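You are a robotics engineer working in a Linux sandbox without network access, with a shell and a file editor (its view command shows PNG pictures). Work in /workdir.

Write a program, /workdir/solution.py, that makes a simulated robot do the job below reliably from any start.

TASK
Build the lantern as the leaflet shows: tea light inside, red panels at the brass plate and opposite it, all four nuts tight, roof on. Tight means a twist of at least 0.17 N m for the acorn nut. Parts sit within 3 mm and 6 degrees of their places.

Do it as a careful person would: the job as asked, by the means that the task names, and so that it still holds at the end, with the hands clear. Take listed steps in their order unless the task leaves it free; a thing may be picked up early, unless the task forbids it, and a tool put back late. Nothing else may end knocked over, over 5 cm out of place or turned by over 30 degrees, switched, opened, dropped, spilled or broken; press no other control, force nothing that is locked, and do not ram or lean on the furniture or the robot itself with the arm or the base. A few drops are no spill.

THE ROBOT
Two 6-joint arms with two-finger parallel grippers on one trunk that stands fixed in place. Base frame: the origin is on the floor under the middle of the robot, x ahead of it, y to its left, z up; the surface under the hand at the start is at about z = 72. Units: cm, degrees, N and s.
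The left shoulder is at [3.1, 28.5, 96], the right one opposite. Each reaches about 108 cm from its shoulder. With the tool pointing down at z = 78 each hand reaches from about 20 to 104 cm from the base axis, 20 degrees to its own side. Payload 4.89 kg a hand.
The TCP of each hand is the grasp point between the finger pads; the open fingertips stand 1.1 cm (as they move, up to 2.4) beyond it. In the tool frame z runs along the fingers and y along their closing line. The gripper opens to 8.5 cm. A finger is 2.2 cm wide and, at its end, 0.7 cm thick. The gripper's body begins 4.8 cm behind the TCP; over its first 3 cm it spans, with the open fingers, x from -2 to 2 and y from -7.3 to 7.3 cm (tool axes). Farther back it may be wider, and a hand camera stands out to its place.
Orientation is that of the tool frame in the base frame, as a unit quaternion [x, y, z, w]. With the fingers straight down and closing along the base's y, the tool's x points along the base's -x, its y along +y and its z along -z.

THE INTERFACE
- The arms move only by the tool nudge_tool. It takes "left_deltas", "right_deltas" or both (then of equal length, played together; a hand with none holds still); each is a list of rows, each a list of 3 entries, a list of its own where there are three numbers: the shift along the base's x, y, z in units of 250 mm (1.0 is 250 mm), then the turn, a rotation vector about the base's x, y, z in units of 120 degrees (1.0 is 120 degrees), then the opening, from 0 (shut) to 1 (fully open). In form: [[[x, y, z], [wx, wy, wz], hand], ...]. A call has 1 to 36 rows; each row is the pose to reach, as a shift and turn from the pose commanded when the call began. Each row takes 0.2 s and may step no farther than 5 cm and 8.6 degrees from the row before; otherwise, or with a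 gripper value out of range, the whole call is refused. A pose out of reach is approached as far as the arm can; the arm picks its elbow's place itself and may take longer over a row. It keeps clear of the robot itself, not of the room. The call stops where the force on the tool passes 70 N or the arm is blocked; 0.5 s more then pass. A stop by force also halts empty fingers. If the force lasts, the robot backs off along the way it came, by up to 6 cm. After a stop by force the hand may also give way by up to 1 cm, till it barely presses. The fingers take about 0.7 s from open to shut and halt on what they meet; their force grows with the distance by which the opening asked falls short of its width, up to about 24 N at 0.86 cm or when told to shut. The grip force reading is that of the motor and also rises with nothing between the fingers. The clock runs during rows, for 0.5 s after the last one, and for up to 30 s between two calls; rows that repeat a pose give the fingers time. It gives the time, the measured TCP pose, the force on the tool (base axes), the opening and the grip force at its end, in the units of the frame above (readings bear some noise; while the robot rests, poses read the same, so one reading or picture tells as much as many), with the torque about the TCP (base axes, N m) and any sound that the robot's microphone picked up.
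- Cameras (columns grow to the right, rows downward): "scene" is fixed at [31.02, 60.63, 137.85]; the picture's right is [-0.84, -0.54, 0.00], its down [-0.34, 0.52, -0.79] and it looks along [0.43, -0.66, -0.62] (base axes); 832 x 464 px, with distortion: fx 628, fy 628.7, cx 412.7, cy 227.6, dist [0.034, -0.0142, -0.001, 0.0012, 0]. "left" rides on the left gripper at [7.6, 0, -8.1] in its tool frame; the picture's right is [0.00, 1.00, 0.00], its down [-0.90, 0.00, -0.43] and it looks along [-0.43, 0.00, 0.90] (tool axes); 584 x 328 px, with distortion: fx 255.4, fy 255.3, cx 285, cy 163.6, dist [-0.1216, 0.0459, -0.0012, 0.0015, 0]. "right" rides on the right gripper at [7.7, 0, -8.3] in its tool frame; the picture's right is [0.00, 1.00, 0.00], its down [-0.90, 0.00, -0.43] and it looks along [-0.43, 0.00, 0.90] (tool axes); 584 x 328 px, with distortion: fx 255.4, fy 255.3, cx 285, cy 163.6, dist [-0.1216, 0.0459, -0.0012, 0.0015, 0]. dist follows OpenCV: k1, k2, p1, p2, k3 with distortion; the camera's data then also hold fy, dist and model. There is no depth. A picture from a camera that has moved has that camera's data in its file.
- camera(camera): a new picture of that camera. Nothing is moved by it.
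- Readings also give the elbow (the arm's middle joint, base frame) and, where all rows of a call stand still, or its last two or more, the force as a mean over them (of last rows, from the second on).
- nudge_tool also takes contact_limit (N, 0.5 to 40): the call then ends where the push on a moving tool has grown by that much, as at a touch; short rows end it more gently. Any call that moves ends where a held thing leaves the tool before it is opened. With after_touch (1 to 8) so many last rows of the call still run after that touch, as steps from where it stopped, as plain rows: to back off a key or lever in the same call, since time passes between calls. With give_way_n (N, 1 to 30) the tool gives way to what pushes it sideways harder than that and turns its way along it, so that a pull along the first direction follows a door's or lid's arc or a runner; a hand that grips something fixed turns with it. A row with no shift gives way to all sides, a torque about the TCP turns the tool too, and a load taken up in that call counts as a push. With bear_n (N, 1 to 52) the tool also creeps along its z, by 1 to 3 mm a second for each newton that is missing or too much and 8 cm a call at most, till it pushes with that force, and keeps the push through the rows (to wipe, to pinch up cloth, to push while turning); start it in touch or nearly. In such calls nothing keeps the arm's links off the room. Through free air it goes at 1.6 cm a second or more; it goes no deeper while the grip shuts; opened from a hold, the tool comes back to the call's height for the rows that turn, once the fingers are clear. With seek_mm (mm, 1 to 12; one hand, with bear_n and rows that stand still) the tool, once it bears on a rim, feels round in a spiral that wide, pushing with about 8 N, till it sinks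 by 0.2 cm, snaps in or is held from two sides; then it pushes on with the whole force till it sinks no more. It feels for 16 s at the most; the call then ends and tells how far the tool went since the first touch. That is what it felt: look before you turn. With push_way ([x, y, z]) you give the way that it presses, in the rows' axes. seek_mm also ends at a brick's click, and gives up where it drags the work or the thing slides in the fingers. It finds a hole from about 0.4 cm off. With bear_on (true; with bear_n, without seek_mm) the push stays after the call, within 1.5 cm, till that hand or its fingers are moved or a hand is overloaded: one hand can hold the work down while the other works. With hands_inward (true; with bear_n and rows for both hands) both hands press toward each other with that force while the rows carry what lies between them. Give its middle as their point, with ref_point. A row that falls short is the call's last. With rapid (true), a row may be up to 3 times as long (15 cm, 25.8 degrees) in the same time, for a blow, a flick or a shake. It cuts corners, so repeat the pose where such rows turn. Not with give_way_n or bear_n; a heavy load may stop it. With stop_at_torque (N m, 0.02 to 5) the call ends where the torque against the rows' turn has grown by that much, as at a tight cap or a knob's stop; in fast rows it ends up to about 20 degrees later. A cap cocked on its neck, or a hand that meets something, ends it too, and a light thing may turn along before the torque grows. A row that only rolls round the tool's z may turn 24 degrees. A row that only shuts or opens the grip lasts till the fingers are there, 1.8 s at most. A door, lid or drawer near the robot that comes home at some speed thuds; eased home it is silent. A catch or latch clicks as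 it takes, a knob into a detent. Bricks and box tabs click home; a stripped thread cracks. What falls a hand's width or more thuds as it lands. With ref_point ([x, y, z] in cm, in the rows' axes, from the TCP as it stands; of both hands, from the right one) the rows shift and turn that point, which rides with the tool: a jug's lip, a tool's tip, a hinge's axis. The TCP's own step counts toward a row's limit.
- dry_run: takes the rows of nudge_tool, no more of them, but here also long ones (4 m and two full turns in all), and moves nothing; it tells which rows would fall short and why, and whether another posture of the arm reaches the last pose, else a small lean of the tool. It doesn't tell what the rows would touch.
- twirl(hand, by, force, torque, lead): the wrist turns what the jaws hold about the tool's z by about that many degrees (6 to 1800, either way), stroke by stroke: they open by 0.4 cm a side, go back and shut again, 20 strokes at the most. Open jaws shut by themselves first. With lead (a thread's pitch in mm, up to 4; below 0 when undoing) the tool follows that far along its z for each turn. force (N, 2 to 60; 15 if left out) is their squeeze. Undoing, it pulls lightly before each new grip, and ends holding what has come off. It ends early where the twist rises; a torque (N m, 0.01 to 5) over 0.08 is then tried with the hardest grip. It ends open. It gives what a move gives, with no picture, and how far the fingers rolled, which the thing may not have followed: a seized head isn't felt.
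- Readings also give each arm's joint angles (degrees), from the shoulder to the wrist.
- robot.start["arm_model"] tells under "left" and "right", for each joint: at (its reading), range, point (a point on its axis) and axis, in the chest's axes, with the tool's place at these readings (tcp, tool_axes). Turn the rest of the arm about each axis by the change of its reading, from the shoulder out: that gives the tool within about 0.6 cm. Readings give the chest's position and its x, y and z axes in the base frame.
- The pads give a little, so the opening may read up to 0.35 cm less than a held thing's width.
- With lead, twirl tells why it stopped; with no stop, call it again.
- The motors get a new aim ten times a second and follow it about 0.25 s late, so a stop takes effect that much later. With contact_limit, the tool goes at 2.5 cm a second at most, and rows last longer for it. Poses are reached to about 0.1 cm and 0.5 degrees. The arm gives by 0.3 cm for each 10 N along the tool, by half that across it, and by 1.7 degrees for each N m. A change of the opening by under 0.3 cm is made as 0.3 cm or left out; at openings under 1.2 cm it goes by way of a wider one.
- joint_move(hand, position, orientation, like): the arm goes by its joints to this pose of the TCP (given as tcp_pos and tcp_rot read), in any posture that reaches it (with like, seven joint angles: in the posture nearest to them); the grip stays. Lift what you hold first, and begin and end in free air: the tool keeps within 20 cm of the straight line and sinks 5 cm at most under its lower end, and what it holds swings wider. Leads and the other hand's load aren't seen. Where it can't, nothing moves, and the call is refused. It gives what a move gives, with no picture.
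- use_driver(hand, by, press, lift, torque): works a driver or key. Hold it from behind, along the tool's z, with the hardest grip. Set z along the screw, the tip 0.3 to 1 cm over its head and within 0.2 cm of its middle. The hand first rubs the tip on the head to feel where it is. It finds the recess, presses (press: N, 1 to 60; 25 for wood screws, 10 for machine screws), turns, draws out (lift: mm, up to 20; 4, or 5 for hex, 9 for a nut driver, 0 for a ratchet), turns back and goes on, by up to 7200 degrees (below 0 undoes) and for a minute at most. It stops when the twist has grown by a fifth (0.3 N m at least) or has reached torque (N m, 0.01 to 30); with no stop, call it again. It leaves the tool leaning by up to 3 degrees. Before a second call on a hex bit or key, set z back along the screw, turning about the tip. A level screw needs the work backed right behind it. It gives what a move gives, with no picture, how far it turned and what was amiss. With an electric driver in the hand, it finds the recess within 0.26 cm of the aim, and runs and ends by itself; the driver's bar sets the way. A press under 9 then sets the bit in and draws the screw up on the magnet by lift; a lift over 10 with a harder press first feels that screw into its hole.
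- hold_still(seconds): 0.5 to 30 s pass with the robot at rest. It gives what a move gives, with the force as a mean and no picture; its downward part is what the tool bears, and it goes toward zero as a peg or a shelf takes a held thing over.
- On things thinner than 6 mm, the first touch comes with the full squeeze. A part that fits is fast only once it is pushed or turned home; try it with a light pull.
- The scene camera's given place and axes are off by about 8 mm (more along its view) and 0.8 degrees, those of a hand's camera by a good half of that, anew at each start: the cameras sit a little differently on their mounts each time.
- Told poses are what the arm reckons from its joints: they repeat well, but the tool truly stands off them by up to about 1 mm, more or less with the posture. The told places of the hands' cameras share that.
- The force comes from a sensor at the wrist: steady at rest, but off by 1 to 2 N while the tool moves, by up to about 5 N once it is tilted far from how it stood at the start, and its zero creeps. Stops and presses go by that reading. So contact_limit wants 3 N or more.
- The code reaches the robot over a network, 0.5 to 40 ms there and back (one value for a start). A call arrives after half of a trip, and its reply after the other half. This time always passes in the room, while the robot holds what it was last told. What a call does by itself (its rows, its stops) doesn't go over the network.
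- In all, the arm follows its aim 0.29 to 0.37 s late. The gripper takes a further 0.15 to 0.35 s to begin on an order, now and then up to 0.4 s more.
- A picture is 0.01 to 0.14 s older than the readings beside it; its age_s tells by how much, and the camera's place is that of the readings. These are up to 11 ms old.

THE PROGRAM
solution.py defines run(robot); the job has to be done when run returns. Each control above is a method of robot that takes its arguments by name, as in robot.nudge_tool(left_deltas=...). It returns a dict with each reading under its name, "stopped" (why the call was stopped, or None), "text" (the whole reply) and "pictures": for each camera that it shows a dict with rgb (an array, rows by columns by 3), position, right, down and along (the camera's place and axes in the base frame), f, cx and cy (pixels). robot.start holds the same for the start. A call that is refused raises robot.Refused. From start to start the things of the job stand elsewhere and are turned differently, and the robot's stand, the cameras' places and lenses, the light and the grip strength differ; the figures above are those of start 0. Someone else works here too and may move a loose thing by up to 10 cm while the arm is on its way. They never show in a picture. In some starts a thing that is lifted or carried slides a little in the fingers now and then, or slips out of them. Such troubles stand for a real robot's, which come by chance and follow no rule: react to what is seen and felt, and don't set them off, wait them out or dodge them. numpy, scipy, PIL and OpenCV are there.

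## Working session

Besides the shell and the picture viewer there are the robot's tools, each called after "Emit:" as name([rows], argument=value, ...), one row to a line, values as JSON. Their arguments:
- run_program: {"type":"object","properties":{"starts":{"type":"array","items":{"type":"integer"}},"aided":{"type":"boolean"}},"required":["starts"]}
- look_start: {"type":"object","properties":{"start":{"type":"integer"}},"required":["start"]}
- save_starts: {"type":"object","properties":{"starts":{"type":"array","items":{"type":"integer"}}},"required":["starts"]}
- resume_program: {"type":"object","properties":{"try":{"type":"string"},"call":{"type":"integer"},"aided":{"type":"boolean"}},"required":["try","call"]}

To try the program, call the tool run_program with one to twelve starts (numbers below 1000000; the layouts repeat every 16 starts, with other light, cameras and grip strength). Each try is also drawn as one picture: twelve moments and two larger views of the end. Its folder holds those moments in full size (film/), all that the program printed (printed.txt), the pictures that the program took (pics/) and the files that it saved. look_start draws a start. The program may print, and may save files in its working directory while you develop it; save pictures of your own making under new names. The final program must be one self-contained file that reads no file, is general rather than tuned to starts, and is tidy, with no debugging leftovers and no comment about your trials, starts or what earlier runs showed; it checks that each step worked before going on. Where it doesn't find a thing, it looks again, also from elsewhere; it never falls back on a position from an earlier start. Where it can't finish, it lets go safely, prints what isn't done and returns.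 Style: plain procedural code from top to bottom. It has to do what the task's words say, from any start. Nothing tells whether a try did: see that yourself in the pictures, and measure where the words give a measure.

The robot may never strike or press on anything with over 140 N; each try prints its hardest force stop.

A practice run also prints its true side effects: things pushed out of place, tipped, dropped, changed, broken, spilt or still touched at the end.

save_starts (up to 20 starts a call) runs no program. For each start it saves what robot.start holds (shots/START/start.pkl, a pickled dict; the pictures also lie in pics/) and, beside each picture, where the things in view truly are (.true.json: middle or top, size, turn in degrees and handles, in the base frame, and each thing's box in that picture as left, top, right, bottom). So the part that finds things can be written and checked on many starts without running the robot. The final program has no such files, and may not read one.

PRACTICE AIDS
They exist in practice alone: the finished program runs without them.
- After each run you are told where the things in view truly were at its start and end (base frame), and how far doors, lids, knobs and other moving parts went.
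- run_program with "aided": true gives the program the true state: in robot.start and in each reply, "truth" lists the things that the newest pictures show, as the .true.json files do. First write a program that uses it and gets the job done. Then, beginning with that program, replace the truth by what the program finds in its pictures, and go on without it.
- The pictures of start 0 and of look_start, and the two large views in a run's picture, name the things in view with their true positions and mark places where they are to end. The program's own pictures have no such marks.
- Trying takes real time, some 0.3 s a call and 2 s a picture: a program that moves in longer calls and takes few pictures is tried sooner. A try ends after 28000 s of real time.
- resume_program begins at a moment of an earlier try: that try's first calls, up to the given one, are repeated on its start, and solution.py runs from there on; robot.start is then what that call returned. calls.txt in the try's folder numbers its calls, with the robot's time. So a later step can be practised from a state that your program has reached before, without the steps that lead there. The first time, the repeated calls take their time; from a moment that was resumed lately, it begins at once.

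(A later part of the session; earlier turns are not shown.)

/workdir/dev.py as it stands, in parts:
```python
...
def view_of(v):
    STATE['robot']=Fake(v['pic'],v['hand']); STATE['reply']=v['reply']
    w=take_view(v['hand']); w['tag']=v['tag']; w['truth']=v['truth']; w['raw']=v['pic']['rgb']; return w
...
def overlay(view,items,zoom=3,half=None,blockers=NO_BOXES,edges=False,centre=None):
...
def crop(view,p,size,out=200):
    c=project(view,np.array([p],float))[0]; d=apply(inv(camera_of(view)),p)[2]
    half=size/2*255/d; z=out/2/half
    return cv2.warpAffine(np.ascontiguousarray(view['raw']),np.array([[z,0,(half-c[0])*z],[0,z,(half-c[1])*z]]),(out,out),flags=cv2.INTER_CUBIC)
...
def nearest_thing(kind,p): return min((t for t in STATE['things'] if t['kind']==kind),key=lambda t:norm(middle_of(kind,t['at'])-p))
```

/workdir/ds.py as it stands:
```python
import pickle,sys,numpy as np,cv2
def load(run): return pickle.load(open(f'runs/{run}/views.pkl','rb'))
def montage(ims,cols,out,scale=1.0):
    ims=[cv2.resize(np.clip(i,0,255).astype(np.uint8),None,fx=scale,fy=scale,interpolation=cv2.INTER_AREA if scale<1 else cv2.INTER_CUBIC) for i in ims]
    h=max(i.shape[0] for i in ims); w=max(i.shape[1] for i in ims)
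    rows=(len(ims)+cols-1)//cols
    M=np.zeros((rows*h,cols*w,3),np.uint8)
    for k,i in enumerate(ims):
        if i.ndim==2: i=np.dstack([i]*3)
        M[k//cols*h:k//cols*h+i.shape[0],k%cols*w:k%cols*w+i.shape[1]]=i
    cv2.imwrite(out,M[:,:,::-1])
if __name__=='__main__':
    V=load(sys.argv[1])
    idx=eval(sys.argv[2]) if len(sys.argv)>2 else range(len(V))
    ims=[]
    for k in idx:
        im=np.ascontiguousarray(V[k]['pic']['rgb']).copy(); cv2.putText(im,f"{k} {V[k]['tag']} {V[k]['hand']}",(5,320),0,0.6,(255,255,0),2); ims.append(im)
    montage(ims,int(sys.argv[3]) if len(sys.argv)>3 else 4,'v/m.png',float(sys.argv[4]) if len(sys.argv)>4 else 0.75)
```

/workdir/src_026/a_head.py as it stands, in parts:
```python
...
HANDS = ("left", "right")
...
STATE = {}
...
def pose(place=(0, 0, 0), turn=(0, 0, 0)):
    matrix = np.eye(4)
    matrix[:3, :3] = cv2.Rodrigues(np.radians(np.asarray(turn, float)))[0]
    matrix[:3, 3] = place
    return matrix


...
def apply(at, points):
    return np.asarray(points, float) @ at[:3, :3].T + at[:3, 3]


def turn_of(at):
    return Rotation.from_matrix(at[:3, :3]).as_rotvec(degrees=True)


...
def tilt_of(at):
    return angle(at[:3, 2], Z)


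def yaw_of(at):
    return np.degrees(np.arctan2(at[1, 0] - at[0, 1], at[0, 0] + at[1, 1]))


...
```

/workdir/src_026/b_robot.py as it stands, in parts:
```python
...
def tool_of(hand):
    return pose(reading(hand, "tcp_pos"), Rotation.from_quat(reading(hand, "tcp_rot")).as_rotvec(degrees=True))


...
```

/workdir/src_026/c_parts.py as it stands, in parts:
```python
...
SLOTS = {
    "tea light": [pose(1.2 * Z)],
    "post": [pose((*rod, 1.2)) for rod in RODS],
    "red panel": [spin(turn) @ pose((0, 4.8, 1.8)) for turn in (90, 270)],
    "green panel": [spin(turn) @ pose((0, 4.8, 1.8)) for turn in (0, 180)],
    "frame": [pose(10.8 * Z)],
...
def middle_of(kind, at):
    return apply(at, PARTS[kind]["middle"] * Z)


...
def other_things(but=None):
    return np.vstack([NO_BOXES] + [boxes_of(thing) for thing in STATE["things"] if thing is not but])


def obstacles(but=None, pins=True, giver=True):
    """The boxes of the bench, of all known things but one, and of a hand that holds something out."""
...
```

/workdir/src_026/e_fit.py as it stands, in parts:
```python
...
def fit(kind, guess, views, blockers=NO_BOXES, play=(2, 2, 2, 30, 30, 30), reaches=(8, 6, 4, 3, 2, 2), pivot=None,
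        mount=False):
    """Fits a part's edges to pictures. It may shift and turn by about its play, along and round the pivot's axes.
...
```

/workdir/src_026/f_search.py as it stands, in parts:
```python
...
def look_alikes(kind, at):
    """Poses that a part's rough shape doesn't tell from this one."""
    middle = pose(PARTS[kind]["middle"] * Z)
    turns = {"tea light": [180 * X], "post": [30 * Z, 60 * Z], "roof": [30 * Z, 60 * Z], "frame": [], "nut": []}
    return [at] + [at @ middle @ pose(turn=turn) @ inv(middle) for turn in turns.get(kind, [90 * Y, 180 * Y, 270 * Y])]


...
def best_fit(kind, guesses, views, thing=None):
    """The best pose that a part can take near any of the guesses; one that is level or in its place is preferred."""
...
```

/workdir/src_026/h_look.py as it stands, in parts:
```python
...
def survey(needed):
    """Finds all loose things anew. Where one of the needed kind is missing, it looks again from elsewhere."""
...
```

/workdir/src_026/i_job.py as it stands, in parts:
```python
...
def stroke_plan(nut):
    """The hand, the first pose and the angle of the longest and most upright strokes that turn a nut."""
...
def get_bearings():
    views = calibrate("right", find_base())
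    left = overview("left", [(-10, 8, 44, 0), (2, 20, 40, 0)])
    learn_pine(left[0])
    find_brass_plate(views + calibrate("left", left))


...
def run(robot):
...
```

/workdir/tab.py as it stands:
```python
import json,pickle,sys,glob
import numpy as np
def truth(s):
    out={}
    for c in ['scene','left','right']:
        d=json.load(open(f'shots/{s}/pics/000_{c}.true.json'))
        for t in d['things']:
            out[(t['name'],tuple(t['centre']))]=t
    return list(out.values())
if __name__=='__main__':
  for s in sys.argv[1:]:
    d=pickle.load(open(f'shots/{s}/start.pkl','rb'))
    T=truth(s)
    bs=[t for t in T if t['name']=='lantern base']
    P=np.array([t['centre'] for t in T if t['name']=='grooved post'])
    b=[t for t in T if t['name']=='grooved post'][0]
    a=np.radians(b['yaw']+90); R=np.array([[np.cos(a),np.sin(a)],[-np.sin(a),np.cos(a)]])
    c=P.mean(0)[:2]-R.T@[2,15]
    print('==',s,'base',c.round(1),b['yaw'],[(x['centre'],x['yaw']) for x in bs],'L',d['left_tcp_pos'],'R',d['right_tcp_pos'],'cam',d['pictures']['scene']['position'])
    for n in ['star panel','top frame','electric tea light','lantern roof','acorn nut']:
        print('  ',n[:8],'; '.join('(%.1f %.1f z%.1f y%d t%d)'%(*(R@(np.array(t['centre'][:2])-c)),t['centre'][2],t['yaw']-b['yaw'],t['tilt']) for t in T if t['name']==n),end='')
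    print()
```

```bash
cd /workdir && ls runs/026_start100 runs/026_start103; head -5 runs/026_start103/calls.txt | cut -c1-400; wc -l runs/026_start10[034]/calls.txt; ls runs/026_start103/pics | wc -l; ls runs/026_start103/pics | head; cat runs/026_start103/printed.txt; cat runs/026_start103/pics/$(ls runs/026_start103/pics | grep json | sed -n 5p); nproc
```

```text
runs/026_start100:
calls.txt
film
film.png
pics
printed.txt
solution.py

runs/026_start103:
calls.txt
film
film.png
pics
printed.txt
solution.py
1 2.3 s nudge_tool
2 4.4 s nudge_tool
3 4.4 s camera
4 6.5 s nudge_tool
5 6.6 s camera
  1094 runs/026_start100/calls.txt
  2169 runs/026_start103/calls.txt
  1426 runs/026_start104/calls.txt
  4689 total
604
000_left.json
000_left.png
000_right.json
000_right.png
000_scene.json
000_scene.png
003_right.json
003_right.png
006_right.json
006_right.png
Setback: the red panel has been moved.
Setback: the red panel has been moved.
Setback: the red panel does not stay in its place.
Setback: the red panel does not stay in its place.
Setback: the red panel does not go into its place.
Setback: the red panel does not go into its place.
Setback: the red panel does not go into its place.
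Setback: the red panel does not go into its place.
Setback: the red panel does not go into its place.
Setback: the red panel does not go into its place.
Setback: the red panel does not go into its place.
Setback: the red panel does not go into its place.
Stopped: the red panel does not go into its place. Not in place: red panel, green panel, frame, nut, roof.
{"position": [59.01, 8.11, 112.67], "right": [0.0044, 1.0, -0.0013], "down": [0.8142, -0.0029, 0.5806], "along": [0.5806, -0.0036, -0.8142], "f": 255.4, "cx": 285.0, "cy": 163.6, "fy": 255.3, "dist": [-0.1216, 0.0459, -0.0012, 0.0015, 0], "model": "radial", "age_s": 0.044}2
```

Emit:
save_starts(starts=[100,103,104])

```text
shots/100: start.pkl, pics/000_scene.true.json, pics/000_right.true.json, pics/000_left.true.json
shots/103: start.pkl, pics/000_scene.true.json, pics/000_right.true.json, pics/000_left.true.json
shots/104: start.pkl, pics/000_scene.true.json, pics/000_right.true.json, pics/000_left.true.json
```

```bash
cd /workdir && grep camera runs/026_start103/calls.txt | awk '{printf "%s:%s ", $1, $2}' | cut -c1-2600; echo; ls runs/026_start103/pics | grep png | tr '\n' ' ' | sed 's/.png//g; s/_right/R/g; s/_left/L/g' | cut -c1-900; cat mont.py | head -30
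```

```text
3:4.4 5:6.6 7:9.1 9:13.2 11:16.7 13:18.2 15:20.4 17:22.9 19:24.8 21:26.3 24:34.6 26:36.9 28:40.6 30:42.5 32:44.6 34:47.3 36:49.5 38:52.2 40:54.7 42:58.6 44:61.2 46:64.1 48:67.0 50:69.8 53:77.4 55:79.9 57:82.9 59:85.8 61:88.5 63:123.7 65:127.2 70:141.5 80:158.3 87:176.0 89:180.8 91:185.5 93:189.0 97:193.7 107:209.8 116:238.3 118:241.9 120:245.7 122:249.2 126:253.8 136:269.6 145:296.8 147:300.4 149:304.2 151:307.7 155:313.0 165:329.3 174:357.6 176:361.1 178:364.0 180:367.5 184:374.6 194:390.9 203:416.8 205:420.3 207:425.3 209:427.7 213:434.9 223:451.7 232:477.7 234:479.9 238:488.1 246:499.6 248:502.1 250:505.0 252:508.0 254:510.5 257:518.2 259:520.7 261:523.6 263:526.5 265:529.3 268:562.4 270:564.7 274:571.5 282:582.9 284:585.5 286:588.4 288:591.3 290:594.0 293:601.7 295:604.2 297:607.2 299:610.1 301:612.8 304:646.3 306:649.8 310:658.5 320:672.2 332:700.7 334:703.0 338:710.5 349:729.7 367:775.2 369:778.8 373:787.0 383:800.5 391:819.5 393:822.2 397:828.8 408:847.8 416:865.4 418:867.7 422:875.1 432:888.5 444:918.4 446:920.8 450:927.3 461:946.1 469:964.1 471:967.6 475:974.1 486:993.5 494:1011.3 496:1013.7 500:1021.2 510:1034.9 525:1064.8 527:1067.3 529:1070.2 531:1073.2 533:1075.9 536:1083.5 538:1086.1 540:1089.0 542:1091.9 544:1094.7 547:1127.7 549:1130.1 553:1137.5 564:1156.5 572:1174.0 574:1176.4 578:1183.7 589:1202.9 597:1220.4 599:1224.0 603:1230.3 614:1251.1 622:1269.8 624:1272.5 628:1278.8 639:1297.7 653:1331.4 655:1335.0 659:1343.8 669:1357.5 677:1375.3 679:1378.9 683:1385.2 694:1404.0 714:1453.8 716:1457.4 720:1466.0 730:1479.7 744:1513.6 746:1517.1 750:1525.7 760:1539.5 777:1574.6 779:1577.2 781:1580.1 783:1583.0 785:1585.8 788:1593.4 790:1596.0 792:1598.9 794:1601.8 796:1604.6 799:1640.1 801:1643.6 805:1648.9 816:1672.7 855:1770.7 894:1867.9 936:1971.2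 952:2006.4 954:2008.9 956:2011.9 958:2014.8 960:2017.3 963:2025.0 965:2027.6 967:2030.6 969:2033.5 971:2036.2 974:2070.0 976:2072.7 980:2080.9 990:2097.5 1029:2192.3 1068:2287.8 1110:2389.5 1122:2413.0 1124:2415.6 1126:2418.5 1128:2421.4 1130:2424.2 1133:2431.8 1135:2434.4 1137:2437.3 1139:2440.2 1141:2443.0 1144:2476.9 1146:2479.1 1150:2485.5 1161:2506.2 1200:2600.9 1239:2695.7 1281:2797.1 1300:2837.1 1302:2839.6 1304:2842.6 1306:2845.5 1308:2848.0 1311:2855.7 1313:2858.2 1315:2861.1 1317:2864.1 1319:2866.8 1322:2898.0 1324:2901.5 1328:2909.6 1338:2926.5 1377:3021.0 1416:3118.3 1458:3219.9 1470:3244.0 1472:3246.5 1474:3249.4 1476:3252.4 1478:3254.9 1481:3262.6 1483:3265.2 1485:3268.1 1487:3271.0 1489:3273.8 1492:3304.8 1494:3308.1 1498:3316.3 1508:3333.4 1547:3429.6 1586:3525.4 1628:3627.7 1640:3651

000L 000R 000_scene 003R 006R 008R 011R 013R 016R 018R 020R 023R 025R 029L 032L 034L 037L 039L 041L 044L 046L 049L 051L 054L 056L 059L 061L 065R 068R 070R 073R 075R 078R 080R 087L 099L 1015L 1017L 1019L 1021L 1023L 1026R 1028R 1030R 1032R 1034R 1038L 1040L 1044L 1054L 107L 1094L 110L 112L 1133L 114L 1176L 1189L 1191L 1193L 1195L 1197L 119L 1200R 1202R 1204R 1206R 1208R 1211L 1213L 1217L 1228L 1268L 1308L 130L 1350L 1370L 1372L 1374L 1376L 1378L 1381R 1383R 1385R 1387R 1389R 1392L 1394L 1398L 1408L 141L 143L 1448L 146L 1487L 148L 152L 1530L 1542L 1544L 1546L 1548L 1550L 1553R 1555R 1557R 1559R 1561R 1565L 1567L 1571L 1581L 1620L 163L 1660L 1702L 1714L 1716L 1718L 1720L 1723L 1726R 1728R 1730R 1732R 1734R 1737L 1739L 1743L 174L 1753L 176L 178L 1792L 180L 1832L 185L 1874L 1905L 1907L 1909L 1911L 1913L 1916R 1918R 1920R 1922R 1924R 1927L 1929L 1933L 1944L 196L 1984L 2023L 2065L 206L 2078L 20
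import sys,pickle,cv2,numpy as np
# mont.py out cols scale files...
out,cols,sc=sys.argv[1],int(sys.argv[2]),float(sys.argv[3])
ims=[]
for f in sys.argv[4:]:
    if f.endswith('.pkl'):
        r=pickle.load(open(f,'rb')); p=list(r['pictures'].values())[0] if 'pictures' in r else r
        im=np.ascontiguousarray(p['rgb'][:,:,::-1])
    else: im=cv2.imread(f)
    im=cv2.resize(im,None,fx=sc,fy=sc,interpolation=cv2.INTER_CUBIC if sc>1 else cv2.INTER_AREA)
    cv2.putText(im,f.split('/')[-1][:-4],(3,14),0,0.5,(0,255,255),1)
    ims.append(im)
H=max(i.shape[0] for i in ims);W=max(i.shape[1] for i in ims)
ims=[cv2.copyMakeBorder(i,0,H-i.shape[0],0,W-i.shape[1],0) for i in ims]
while len(ims)%cols: ims.append(np.zeros_like(ims[0]))
cv2.imwrite(out,np.vstack([np.hstack(ims[i:i+cols]) for i in range(0,len(ims),cols)]))
```

```bash
cd /workdir && cat > rp.py <<'E'
"""views from an unaided run's pics"""
from dev import *
import json,glob
def pics_of(run):
    s=int(run.split('start')[-1]); st=pickle.load(open(f'shots/{s}/start.pkl','rb'))
    STATE['reply']=st; nominal={}
    for h in HANDS:
        p=st['pictures'][h]; told=pose(p['position']); told[:3,:3]=Rotation.from_matrix(np.array([p[k] for k in ('right','down','along')]).T).as_matrix()
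        nominal[h]=inv(tool_of(h))@told
    times=[float(l.split()[1]) for l in open(f'runs/{run}/calls.txt') if 'camera' in l]
    F=sorted((f for f in glob.glob(f'runs/{run}/pics/*.png') if not os.path.basename(f).startswith('000')),key=lambda f:int(os.path.basename(f).split('_')[0]))
    W=[]
    for f,t in zip(F,times):
        h=f.split('_')[-1][:-4]; p=json.load(open(f[:-4]+'.json')); p['rgb']=cv2.imread(f)[:,:,::-1]
        told=pose(p['position']); told[:3,:3]=Rotation.from_matrix(np.array([p[k] for k in ('right','down','along')]).T).as_matrix()
        T=told@inv(nominal[h])
        r={f'{h}_tcp_pos':T[:3,3],f'{h}_tcp_rot':Rotation.from_matrix(T[:3,:3]).as_quat(),f'{h}_opening':8.5}
        w=view_of(dict(pic=p,hand=h,reply=r,tag='',truth=[])); w['t']=t; w['f']=f; W.append(w)
    return W
def bearings(W):
    it=iter(W); G=globals()
    STATE.update(opening=dict.fromkeys(HANDS,8.5),hand='right',held=None,giver=None,mount_error={h:np.eye(4) for h in HANDS},pine={},bench=pose((76,0,73)),things=[],setbacks=0,tries=[],random=np.random.default_rng(0))
    import dev
    def lf(hand,tool):
        w=next(it); assert w['hand']==hand,(w['f'],hand); return w
    dev.look_from=lf
    get_bearings(); survey('tea light')
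E
cat > t25.py <<'E'
from rp import *
for s in (103,100):
    W=pics_of(f'026_start{s}'); bearings(W)
    print(s,STATE['base'][:3,3],yaw_of(STATE['base']),STATE['pine'],[ (h,STATE['mount_error'][h][:3,3],turn_of(STATE['mount_error'][h])) for h in HANDS])
    for t in STATE['things']: print('  ',t['kind'],middle_of(t['kind'],t['at']),round(tilt_of(t['at'])),round(yaw_of(t['at'])))
    pickle.dump({k:v for k,v in STATE.items() if k not in('robot','reply')},open(f'st{s}.pkl','wb'))
E
time python3 t25.py; python3 tab.py 103
```

```text
103 [80.93 11.75 72.89] 0.1929240193454639 {'right': array([174.03, 155.41, 125.  ], dtype=float32), 'left': array([186.64, 167.73, 134.24], dtype=float32)} [('left', array([-0.04,  0.36, -1.24]), array([-0.25,  0.37,  0.5 ])), ('right', array([0.07, 0.54, 0.37]), array([-0.19,  0.23, -0.08]))]
   frame [ 87.98 -15.24  74.49] 0 0
   roof [ 68.37 -14.57  74.12] 16 1
   red panel [85.9  38.24 77.35] 0 91
   red panel [73.9  38.18 77.35] 0 90
   green panel [91.77 38.24 77.34] 0 90
   green panel [79.9  38.2  77.34] 0 90
   post [73.96 26.75 77.7 ] 0 2
   post [80.03 26.69 77.69] 0 89
   post [86.03 26.75 77.7 ] 0 -1
   post [92.03 26.7  77.69] 0 -5
   tea light [72.29 -6.72 73.85] 0 2
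   nut [82.52 -4.53 74.09] 0 3
   nut [94.77 -1.84 74.09] 0 9
   nut [80.   -0.72 74.09] 0 14
   nut [63.1   0.21 73.2 ] 0 -5
100 [70.99  1.92 72.91] 0.014049295734245747 {'right': array([166.67, 148.63, 115.81], dtype=float32), 'left': array([180.69, 165.28, 127.75], dtype=float32)} [('left', array([0.28, 0.02, 0.01]), array([-0.06, -0.14, -0.19])), ('right', array([-0.33, -0.27, -0.65]), array([-0.13, -0.08,  0.27]))]
   frame [ 77.88 -25.19  74.5 ] 0 0
   roof [ 57.09 -28.52  74.03] 10 16
   red panel [63.96 28.47 77.36] 0 90
   red panel [76.04 28.47 77.37] 0 91
   green panel [81.88 28.42 77.36] 0 90
   green panel [69.99 28.48 77.36] 0 91
   post [81.91 16.94 77.71] 0 -2
   post [63.92 16.91 77.71] 0 -4
   post [75.9  16.97 77.71] 0 88
   post [69.87 16.95 77.71] 0 88
   tea light [ 58.11 -17.9   73.7 ] 26 -6
   nut [83.92 -9.55 74.11] 0 5
   nut [ 75.89 -10.65  74.11] 0 24
   nut [ 60.27 -12.18  74.11] 0 -2
   nut [ 70.12 -15.38  74.11] 0 -11
== 103 base [81.  11.8] -90.0 [([81.0, 11.8, 79.0], -90.0)] L [58.62, 30.23, 107.19] R [57.39, -23.43, 103.81] cam [ 51.71  75.84 135.69]
   star pan (-7.0 26.5 z77.3 y0 t0); (5.0 26.5 z77.3 y0 t0)   top fram (7.0 -27.0 z74.5 y0 t0)   electric (-8.7 -18.5 z74.7 y17 t0)   lantern  (-13.0 -26.4 z75.2 y1 t17)   acorn nu (-17.9 -11.6 z73.2 y-88 t0); (-1.0 -12.5 z74.1 y0 t0); (1.5 -16.3 z74.1 y-88 t0); (13.8 -13.6 z74.1 y178 t0)
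real	1m28.590s
user	1m29.917s
sys	0m2.564s
```

```bash
cd /workdir && cat > t26.py <<'E'
from rp import *
W=pics_of('026_start103'); STATE.update(pickle.load(open('st103.pkl','rb')))
a,b=float(sys.argv[1]),float(sys.argv[2])
ims=[]
for w in W:
    if a<=w['t']<=b and (len(sys.argv)<4 or w['tool'][2,3]<float(sys.argv[3])):
        print(w['t'],w['f'][-14:],tp(w['tool']))
        im=np.ascontiguousarray(w['raw'][:,:,::-1]); cv2.putText(im,f"{w['t']}",(3,14),0,.5,(0,255,255),1); ims.append(im)
while len(ims)%3: ims.append(0*ims[0])
cv2.imwrite('v/a.png',np.vstack([np.hstack(ims[i:i+3]) for i in range(0,len(ims),3)]))
E
python3 t26.py 410 499.7
```

```text
416.8 s/238_left.png [82.58  7.02 93.06] yaw 0 lean [ -0. -18.]
420.3 s/240_left.png [85.74  8.28 93.3 ] yaw 90 lean [-0.  0.]
425.3 s/242_left.png [66.97 41.72 88.9 ] yaw -45 lean [-20. -35.]
427.7 s/244_left.png [67.25 38.16 89.51] yaw 0 lean [ -0. -35.]
434.9 s/249_left.png [74.12 38.19 86.64] yaw -90 lean [-0.  0.]
451.7 s/259_left.png [76.18 11.74 94.98] yaw -89 lean [-0.  0.]
477.7 s/270_left.png [69.64  7.18 90.51] yaw 0 lean [ 20. -35.]
479.9 s/272_left.png [69.2   8.11 90.49] yaw 45 lean [ 20. -35.]
488.1 s/276_left.png [76.94 11.95 87.88] yaw -90 lean [ 0. -0.]
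499.6 s/284_left.png [56.85 25.7  99.18] yaw 0 lean [-0. -0.]
```

View /workdir/v/a.png

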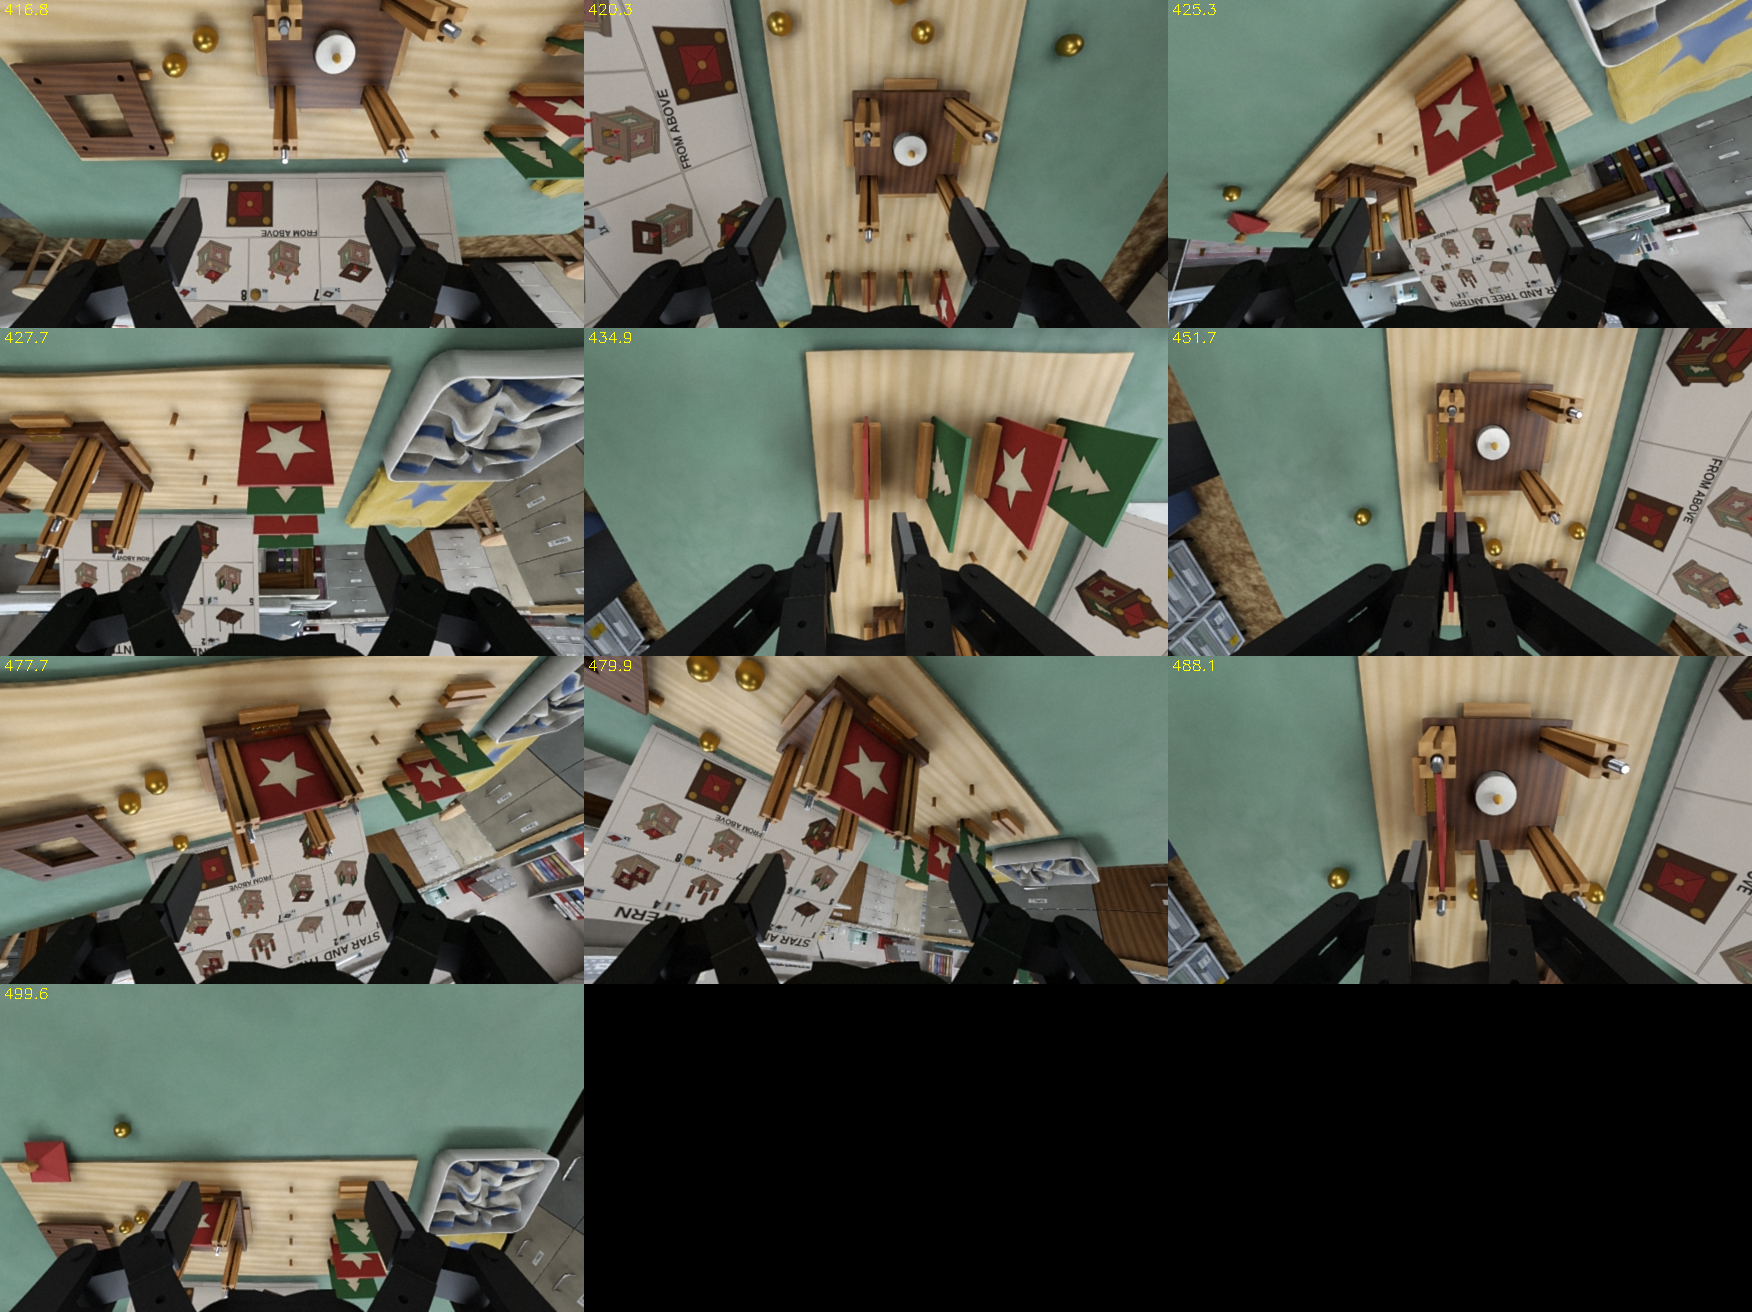

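```bash
cd /workdir && cat > t27.py <<'E'
from rp import *
W=pics_of('026_start103'); STATE.update(pickle.load(open('st103.pkl','rb')))
B=STATE['base']
for k in ('post','tea light'):
    for i,t in enumerate(t for t in STATE['things'] if t['kind']==k): t['at']=B@SLOTS[k][i]; t['slot']=i
th=nearest_thing('red panel',np.array([74,38,77])); seat=B@SLOTS['red panel'][0]; th['at']=seat
ims=[]
for ts in ((477.7,479.9),(562.4,564.7),(700.7,703.0),(775.2,778.8),(819.5,822.2),(865.4,867.7)):
    V=[w for w in W if w['t'] in ts]; bl=obstacles(th)[2:]
    print(ts,[tp(w['tool']) for w in V])
    a,q=best_fit('red panel',look_alikes('red panel',seat),V,th); print(' best',middle_of('red panel',a)-middle_of('red panel',seat),tilt_of(a),yaw_of(a),q)
    s,q=fit('red panel',seat,V,bl,(0.1, 0.1, 0.03, 1, 1, 2), (3, 2, 2)); print(' seat',middle_of('red panel',s)-middle_of('red panel',seat),q)
    b,q=fit('base',B,V,other_things(),(2,2,1,0,0,5),(8,5,3,2)); print(' base',(b-B)[:3,3],yaw_of(b),q)
    if ts[0] in(477.7,700.7):
        ims+=[cv2.resize(overlay(w,[('red panel',x),('base',B)],4,80,bl,True),(480,480)) for x in (seat,a) for w in V]
cv2.imwrite('v/a.png',np.vstack([np.hstack(ims[i:i+4]) for i in range(0,len(ims),4)])[:,:,::-1])
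E
python3 t27.py
```

```text
(477.7, 479.9) ['[69.64  7.18 90.51] yaw 0 lean [ 20. -35.]', '[69.2   8.11 90.49] yaw 45 lean [ 20. -35.]']
 best [ 0.76  0.23 -0.6 ] 1.6124099888651757e-07 90.2546603842426 0.8943814393272198
 seat [ 0.04 -0.09 -0.01] 0.752141186069026
 base [ 0.15  0.09 -0.24] 0.020842375229022554 0.5841616398706102
(562.4, 564.7) ['[69.7   7.12 90.66] yaw -0 lean [ 19. -35.]', '[69.27  8.14 90.68] yaw 45 lean [ 20. -35.]']
 best [ 0.72  0.26 -0.59] 4.936070884254691e-07 90.65923848500299 0.9098781364752979
 seat [ 0.03 -0.08 -0.01] 0.7756648913916073
 base [ 0.09  0.08 -0.21] 0.033607548380093874 0.5543802980865821
(700.7, 703.0) ['[79.07 42.   88.89] yaw -45 lean [-20. -35.]', '[79.37 38.43 89.39] yaw -0 lean [  0. -35.]']
 best [-0.   -0.01  0.17] 5.009312994571121 90.5868588515555 0.38345101688183
 seat [-0. -0. -0.] 0.2579008291307319
 base [ 0.13 -0.16  0.11] 0.6568224065690152 0.5985737140692146
(775.2, 778.8) ['[78.71 41.81 88.71] yaw -45 lean [-20. -35.]', '[78.68 39.24 89.1 ] yaw 45 lean [ -0. -35.]']
 best [ 0.01  0.   -0.  ] 5.550022018038832e-09 87.7901503455458 0.3792891235925408
 seat [-0. -0. -0.] 0.3024139319878206
 base [ 0.18 -0.35  0.03] 0.34424389411653694 0.7633945804794241
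(819.5, 822.2) ['[79.3  42.82 88.86] yaw -0 lean [-20. -35.]', '[78.79 34.61 89.04] yaw 45 lean [ 20. -35.]']
 best [0. 0. 0.] 7.291147198934821e-06 90.19292401934547 0.06
 seat [0. 0. 0.] 0.0
 base [ 0.25 -0.17  0.  ] 0.14954911498623444 0.7118094695195618
(865.4, 867.7) ['[78.88 41.93 88.98] yaw -45 lean [-20. -35.]', '[79.23 38.3  89.61] yaw 0 lean [ -0. -35.]']
 best [ 0.1  -0.02  0.1 ] 3.6766045084837784 91.87076297948803 0.5188948617838387
 seat [-0. -0. -0.] 0.29457197447762967
 base [ 0.1  -0.06  0.13] 0.6000254902242667 0.6148996963339938
```

View /workdir/v/a.png

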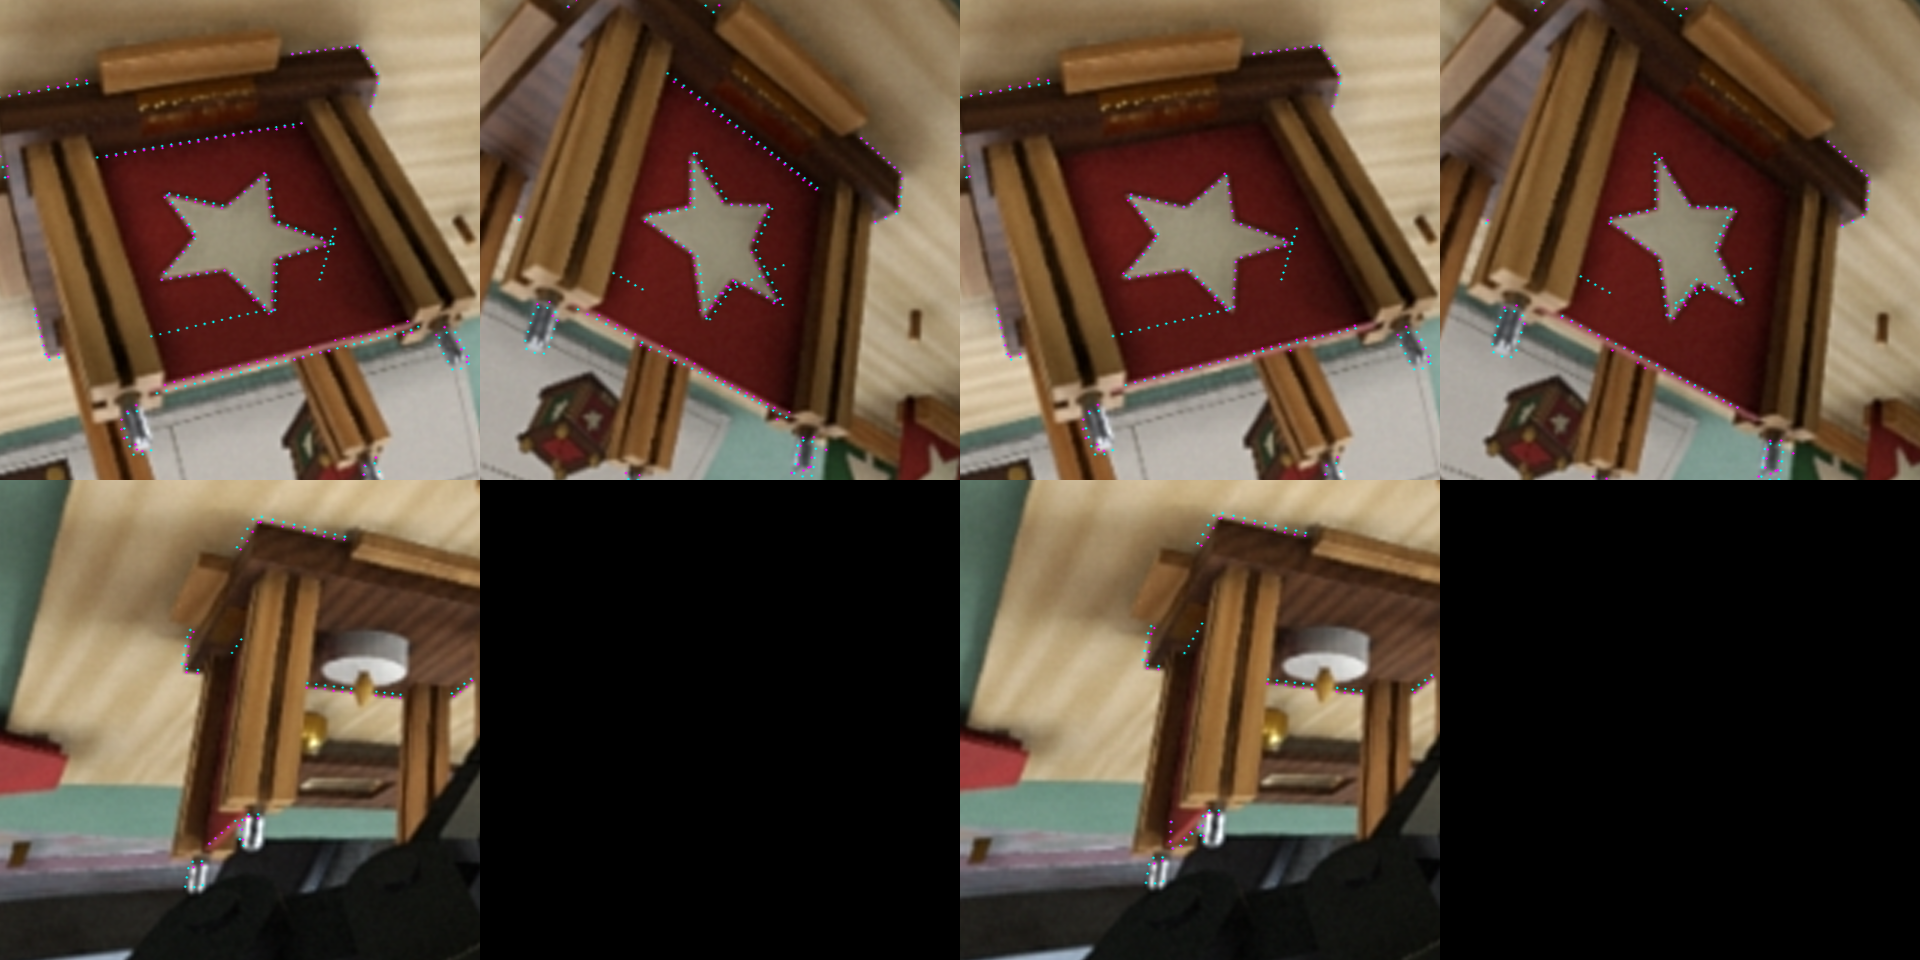

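```bash
cd /workdir && cat > t28.py <<'E'
from rp import *
s=int(sys.argv[1]); W=pics_of(f'026_start{s}'); STATE.update(pickle.load(open(f'st{s}.pkl','rb')))
a,b=float(sys.argv[2]),float(sys.argv[3]); c=apply(STATE['base'],[0,0,6]); ims=[]
for w in W:
    if a<=w['t']<=b and norm(w['tool'][:3,3]-c)<float(sys.argv[4]):
        im=crop(w,c,24,240)[:,:,::-1].copy(); cv2.putText(im,f"{w['t']:.0f} {w['tool'][:3,3].round(1)}",(3,12),0,.42,(0,255,255),1); ims.append(im)
print(len(ims))
while len(ims)%8: ims.append(0*ims[0])
cv2.imwrite('v/a.png',np.vstack([np.hstack(ims[i:i+8]) for i in range(0,len(ims),8)]))
E
python3 t28.py 103 560 1800 20
```

```text
8
```

View /workdir/v/a.png

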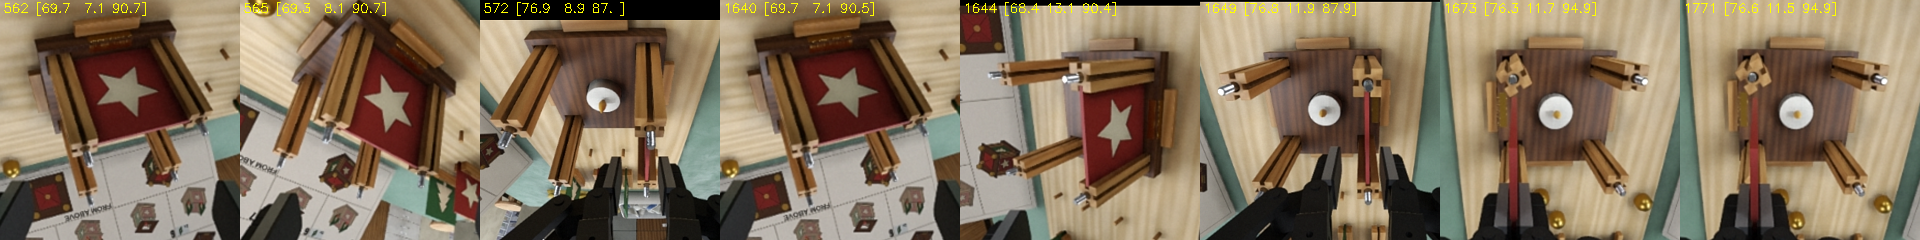

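```bash
cd /workdir && cat runs/026_start100/printed.txt | uniq -c; python3 - <<'E'
from rp import *
W=pics_of('026_start100')
print([ (w['t'],w['hand'][0],tuple(w['tool'][:3,3].round(0).astype(int))) for w in W if 900<w['t']<1800][:75])
E
```

```text
      1 Setback: the tea light is not where it was.
     16 Setback: no hand can turn the nut.
      1 Stopped: no hand can turn the nut. Not in place: nut, roof.
[(902.6, 'l', (np.int64(72), np.int64(23), np.int64(97))), (905.6, 'l', (np.int64(76), np.int64(18), np.int64(97))), (908.3, 'l', (np.int64(72), np.int64(16), np.int64(99))), (915.1, 'r', (np.int64(47), np.int64(-12), np.int64(99))), (917.7, 'r', (np.int64(61), np.int64(-28), np.int64(99))), (920.6, 'r', (np.int64(72), np.int64(-19), np.int64(97))), (923.5, 'r', (np.int64(76), np.int64(-14), np.int64(97))), (926.3, 'r', (np.int64(72), np.int64(-12), np.int64(99))), (937.1, 'r', (np.int64(68), np.int64(4), np.int64(94))), (940.6, 'r', (np.int64(69), np.int64(7), np.int64(95))), (944.2, 'r', (np.int64(66), np.int64(7), np.int64(95))), (956.7, 'l', (np.int64(47), np.int64(16), np.int64(99))), (959.2, 'l', (np.int64(61), np.int64(32), np.int64(99))), (962.1, 'l', (np.int64(73), np.int64(23), np.int64(97))), (965.0, 'l', (np.int64(75), np.int64(18), np.int64(97))), (967.8, 'l', (np.int64(72), np.int64(16), np.int64(99))), (974.6, 'r', (np.int64(47), np.int64(-12), np.int64(99))), (977.1, 'r', (np.int64(61), np.int64(-28), np.int64(99))), (980.1, 'r', (np.int64(73), np.int64(-19), np.int64(97))), (983.0, 'r', (np.int64(75), np.int64(-14), np.int64(97))), (985.5, 'r', (np.int64(72), np.int64(-12), np.int64(99))), (995.2, 'r', (np.int64(72), np.int64(-18), np.int64(83))), (997.8, 'r', (np.int64(68), np.int64(-15), np.int64(83))), (1001.3, 'r', (np.int64(70), np.int64(-12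), np.int64(83))), (1012.2, 'r', (np.int64(70), np.int64(-15), np.int64(81))), (1027.9, 'r', (np.int64(66), np.int64(-3), np.int64(90))), (1217.9, 'r', (np.int64(68), np.int64(-5), np.int64(94))), (1221.4, 'r', (np.int64(68), np.int64(-4), np.int64(95))), (1223.9, 'r', (np.int64(64), np.int64(2), np.int64(93))), (1229.9, 'r', (np.int64(69), np.int64(4), np.int64(94))), (1233.4, 'r', (np.int64(69), np.int64(7), np.int64(95))), (1236.9, 'r', (np.int64(66), np.int64(7), np.int64(95))), (1249.4, 'l', (np.int64(47), np.int64(16), np.int64(99))), (1252.0, 'l', (np.int64(61), np.int64(32), np.int64(99))), (1254.9, 'l', (np.int64(73), np.int64(23), np.int64(97))), (1257.8, 'l', (np.int64(75), np.int64(18), np.int64(97))), (1260.5, 'l', (np.int64(72), np.int64(16), np.int64(99))), (1267.4, 'r', (np.int64(47), np.int64(-12), np.int64(99))), (1269.9, 'r', (np.int64(61), np.int64(-28), np.int64(99))), (1272.8, 'r', (np.int64(72), np.int64(-19), np.int64(97))), (1275.8, 'r', (np.int64(75), np.int64(-14), np.int64(97))), (1278.5, 'r', (np.int64(72), np.int64(-12), np.int64(99))), (1287.5, 'r', (np.int64(68), np.int64(5), np.int64(95))), (1290.2, 'r', (np.int64(64), np.int64(4), np.int64(95))), (1293.1, 'r', (np.int64(71), np.int64(7), np.int64(94))), (1306.2, 'l', (np.int64(47), np.int64(16), np.int64(99))), (1308.7, 'l', (np.int64(61), np.int64(32), np.int64(99))), (1311.6, 'l', (np.int64(73), np.int64(23), np.int64(97))), (1314.6, 'l', (np.int64(75), np.int64(18), np.int64(97))), (1317.3, 'l', (np.int64(72), np.int64(16), np.int64(99))), (1324.1, 'r', (np.int64(47), np.int64(-12), np.int64(99))), (1326.7, 'r', (np.int64(61), np.int64(-28), np.int64(99))), (1329.6, 'r', (np.int64(73), np.int64(-19), np.int64(97))), (1332.5, 'r', (np.int64(76), np.int64(-14), np.int64(97))), (1335.2,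 'r', (np.int64(72), np.int64(-12), np.int64(99))), (1344.2, 'r', (np.int64(78), np.int64(-13), np.int64(83))), (1346.9, 'r', (np.int64(74), np.int64(-14), np.int64(83))), (1349.8, 'r', (np.int64(81), np.int64(-11), np.int64(82))), (1360.2, 'r', (np.int64(76), np.int64(-11), np.int64(81))), (1377.7, 'r', (np.int64(76), np.int64(-3), np.int64(91))), (1568.6, 'r', (np.int64(76), np.int64(-3), np.int64(95))), (1572.1, 'r', (np.int64(79), np.int64(-3), np.int64(94))), (1575.7, 'r', (np.int64(78), np.int64(-3), np.int64(95))), (1583.3, 'r', (np.int64(69), np.int64(4), np.int64(94))), (1586.8, 'r', (np.int64(69), np.int64(7), np.int64(94))), (1590.4, 'r', (np.int64(66), np.int64(7), np.int64(95))), (1603.4, 'l', (np.int64(47), np.int64(16), np.int64(99))), (1605.9, 'l', (np.int64(61), np.int64(32), np.int64(99))), (1608.8, 'l', (np.int64(72), np.int64(23), np.int64(97))), (1611.8, 'l', (np.int64(76), np.int64(18), np.int64(97))), (1614.3, 'l', (np.int64(72), np.int64(16), np.int64(99))), (1621.1, 'r', (np.int64(47), np.int64(-12), np.int64(99))), (1623.7, 'r', (np.int64(61), np.int64(-28), np.int64(99))), (1626.6, 'r', (np.int64(72), np.int64(-19), np.int64(97))), (1629.5, 'r', (np.int64(76), np.int64(-14), np.int64(97)))]
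```

```bash
cd /workdir && cat > t29.py <<'E'
from rp import *
W=pics_of('026_start100'); STATE.update(pickle.load(open('st100.pkl','rb')))
for w in W:
    if 700<w['t']<900: print(w['t'],w['hand'][0],tp(w['tool']))
E
python3 t29.py
```

```text
709.7 l [71.05 -2.8  95.07] yaw -0 lean [-0. -0.]
734.7 l [64.    0.67 90.62] yaw -45 lean [-20. -35.]
738.5 l [64.03 -6.45 90.64] yaw 45 lean [ 20. -35.]
747.0 r [ 78.33 -25.16  92.26] yaw 0 lean [-0. -0.]
750.5 r [ 77.88 -30.6   91.43] yaw 90 lean [20. -0.]
757.0 r [ 77.9  -30.03  80.87] yaw -0 lean [0. 0.]
773.5 r [70.99 -2.84 89.46] yaw 0 lean [ 0. -0.]
821.1 l [ 70.74   7.36 101.41] yaw -90 lean [-20.   0.]
824.7 l [ 71.32   1.98 102.39] yaw 0 lean [-0. -0.]
834.4 r [ 62.5  -14.33  82.68] yaw -45 lean [0. 0.]
836.9 r [ 58.1  -12.24  83.14] yaw -0 lean [  0. -35.]
839.6 r [ 62.41 -12.86  83.03] yaw 45 lean [20. -0.]
854.5 l [ 60.25 -12.15  80.94] yaw 0 lean [-0. -0.]
871.7 l [66.16  6.75 90.74] yaw -0 lean [-0.  0.]
897.2 l [46.96 15.85 99.28] yaw 0 lean [ 0. -0.]
899.7 l [60.94 31.98 99.26] yaw -0 lean [-0.  0.]
```

```bash
cd /workdir && cat > t29.py <<'E'
from rp import *
W=pics_of('026_start100'); STATE.update(pickle.load(open('st100.pkl','rb')))
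B=STATE['base']
for k in ('post','tea light','red panel','green panel','frame'):
    for i,t in enumerate(t for t in STATE['things'] if t['kind']==k): t['at']=B@SLOTS[k][i]; t['slot']=i
ims=[]
for kind,ts,i in (('frame',(821.1,824.7),0),('green panel',(734.7,738.5),1),('nut',(937.1,940.6,944.2),1)):
    th=nearest_thing(kind,apply(B@SLOTS[kind][i],4*Z)); seat=B@SLOTS[kind][i]; th['at']=seat
    V=[w for w in W if w['t'] in ts]; bl=obstacles(th)[2:]
    a,q=best_fit(kind,look_alikes(kind,seat),V,th); print(kind,' best',middle_of(kind,a)-middle_of(kind,seat),tilt_of(a),yaw_of(a),q)
    s,q=fit(kind,seat,V,bl,(0.1, 0.1, 0.03, 1, 1, 2), (3, 2, 2)); print(' seat',middle_of(kind,s)-middle_of(kind,seat),q)
    ims+=[cv2.resize(overlay(w,[(kind,x)],4,None,bl,True),(480,480)) for x in (seat,a) for w in V[:2]]
    if kind=='nut':
        th['slot']=1
        for t in STATE['things']:
            if t['kind']=='frame': t['at']=FA
        try: r=stroke_plan(th); print(r[0],tp(r[1]),r[2])
        except Trouble as e: print(e)
    if kind=='frame': FA=a
cv2.imwrite('v/a.png',np.vstack([np.hstack(ims[i:i+4]) for i in range(0,len(ims),4)])[:,:,::-1])
E
python3 t29.py
```

```text
frame  best [-0.09  0.05  0.21] 2.681278415582583 0.510117625458361 0.6733671042069377
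 seat [-0.05  0.06  0.02] 0.5753189077843672
green panel  best [ 0.05 -0.03  0.  ] 0.12396915400734415 -179.81383192720966 0.8103199078627334
 seat [ 0.05 -0.03  0.  ] 0.7503199078627334
nut  best [-0.15 -0.07  0.53] 1.630186115850662 0.13885064039337436 0.7162560297111503
 seat [-0.01 -0.04  0.  ] 0.41754705611369786
no hand can turn the nut
```

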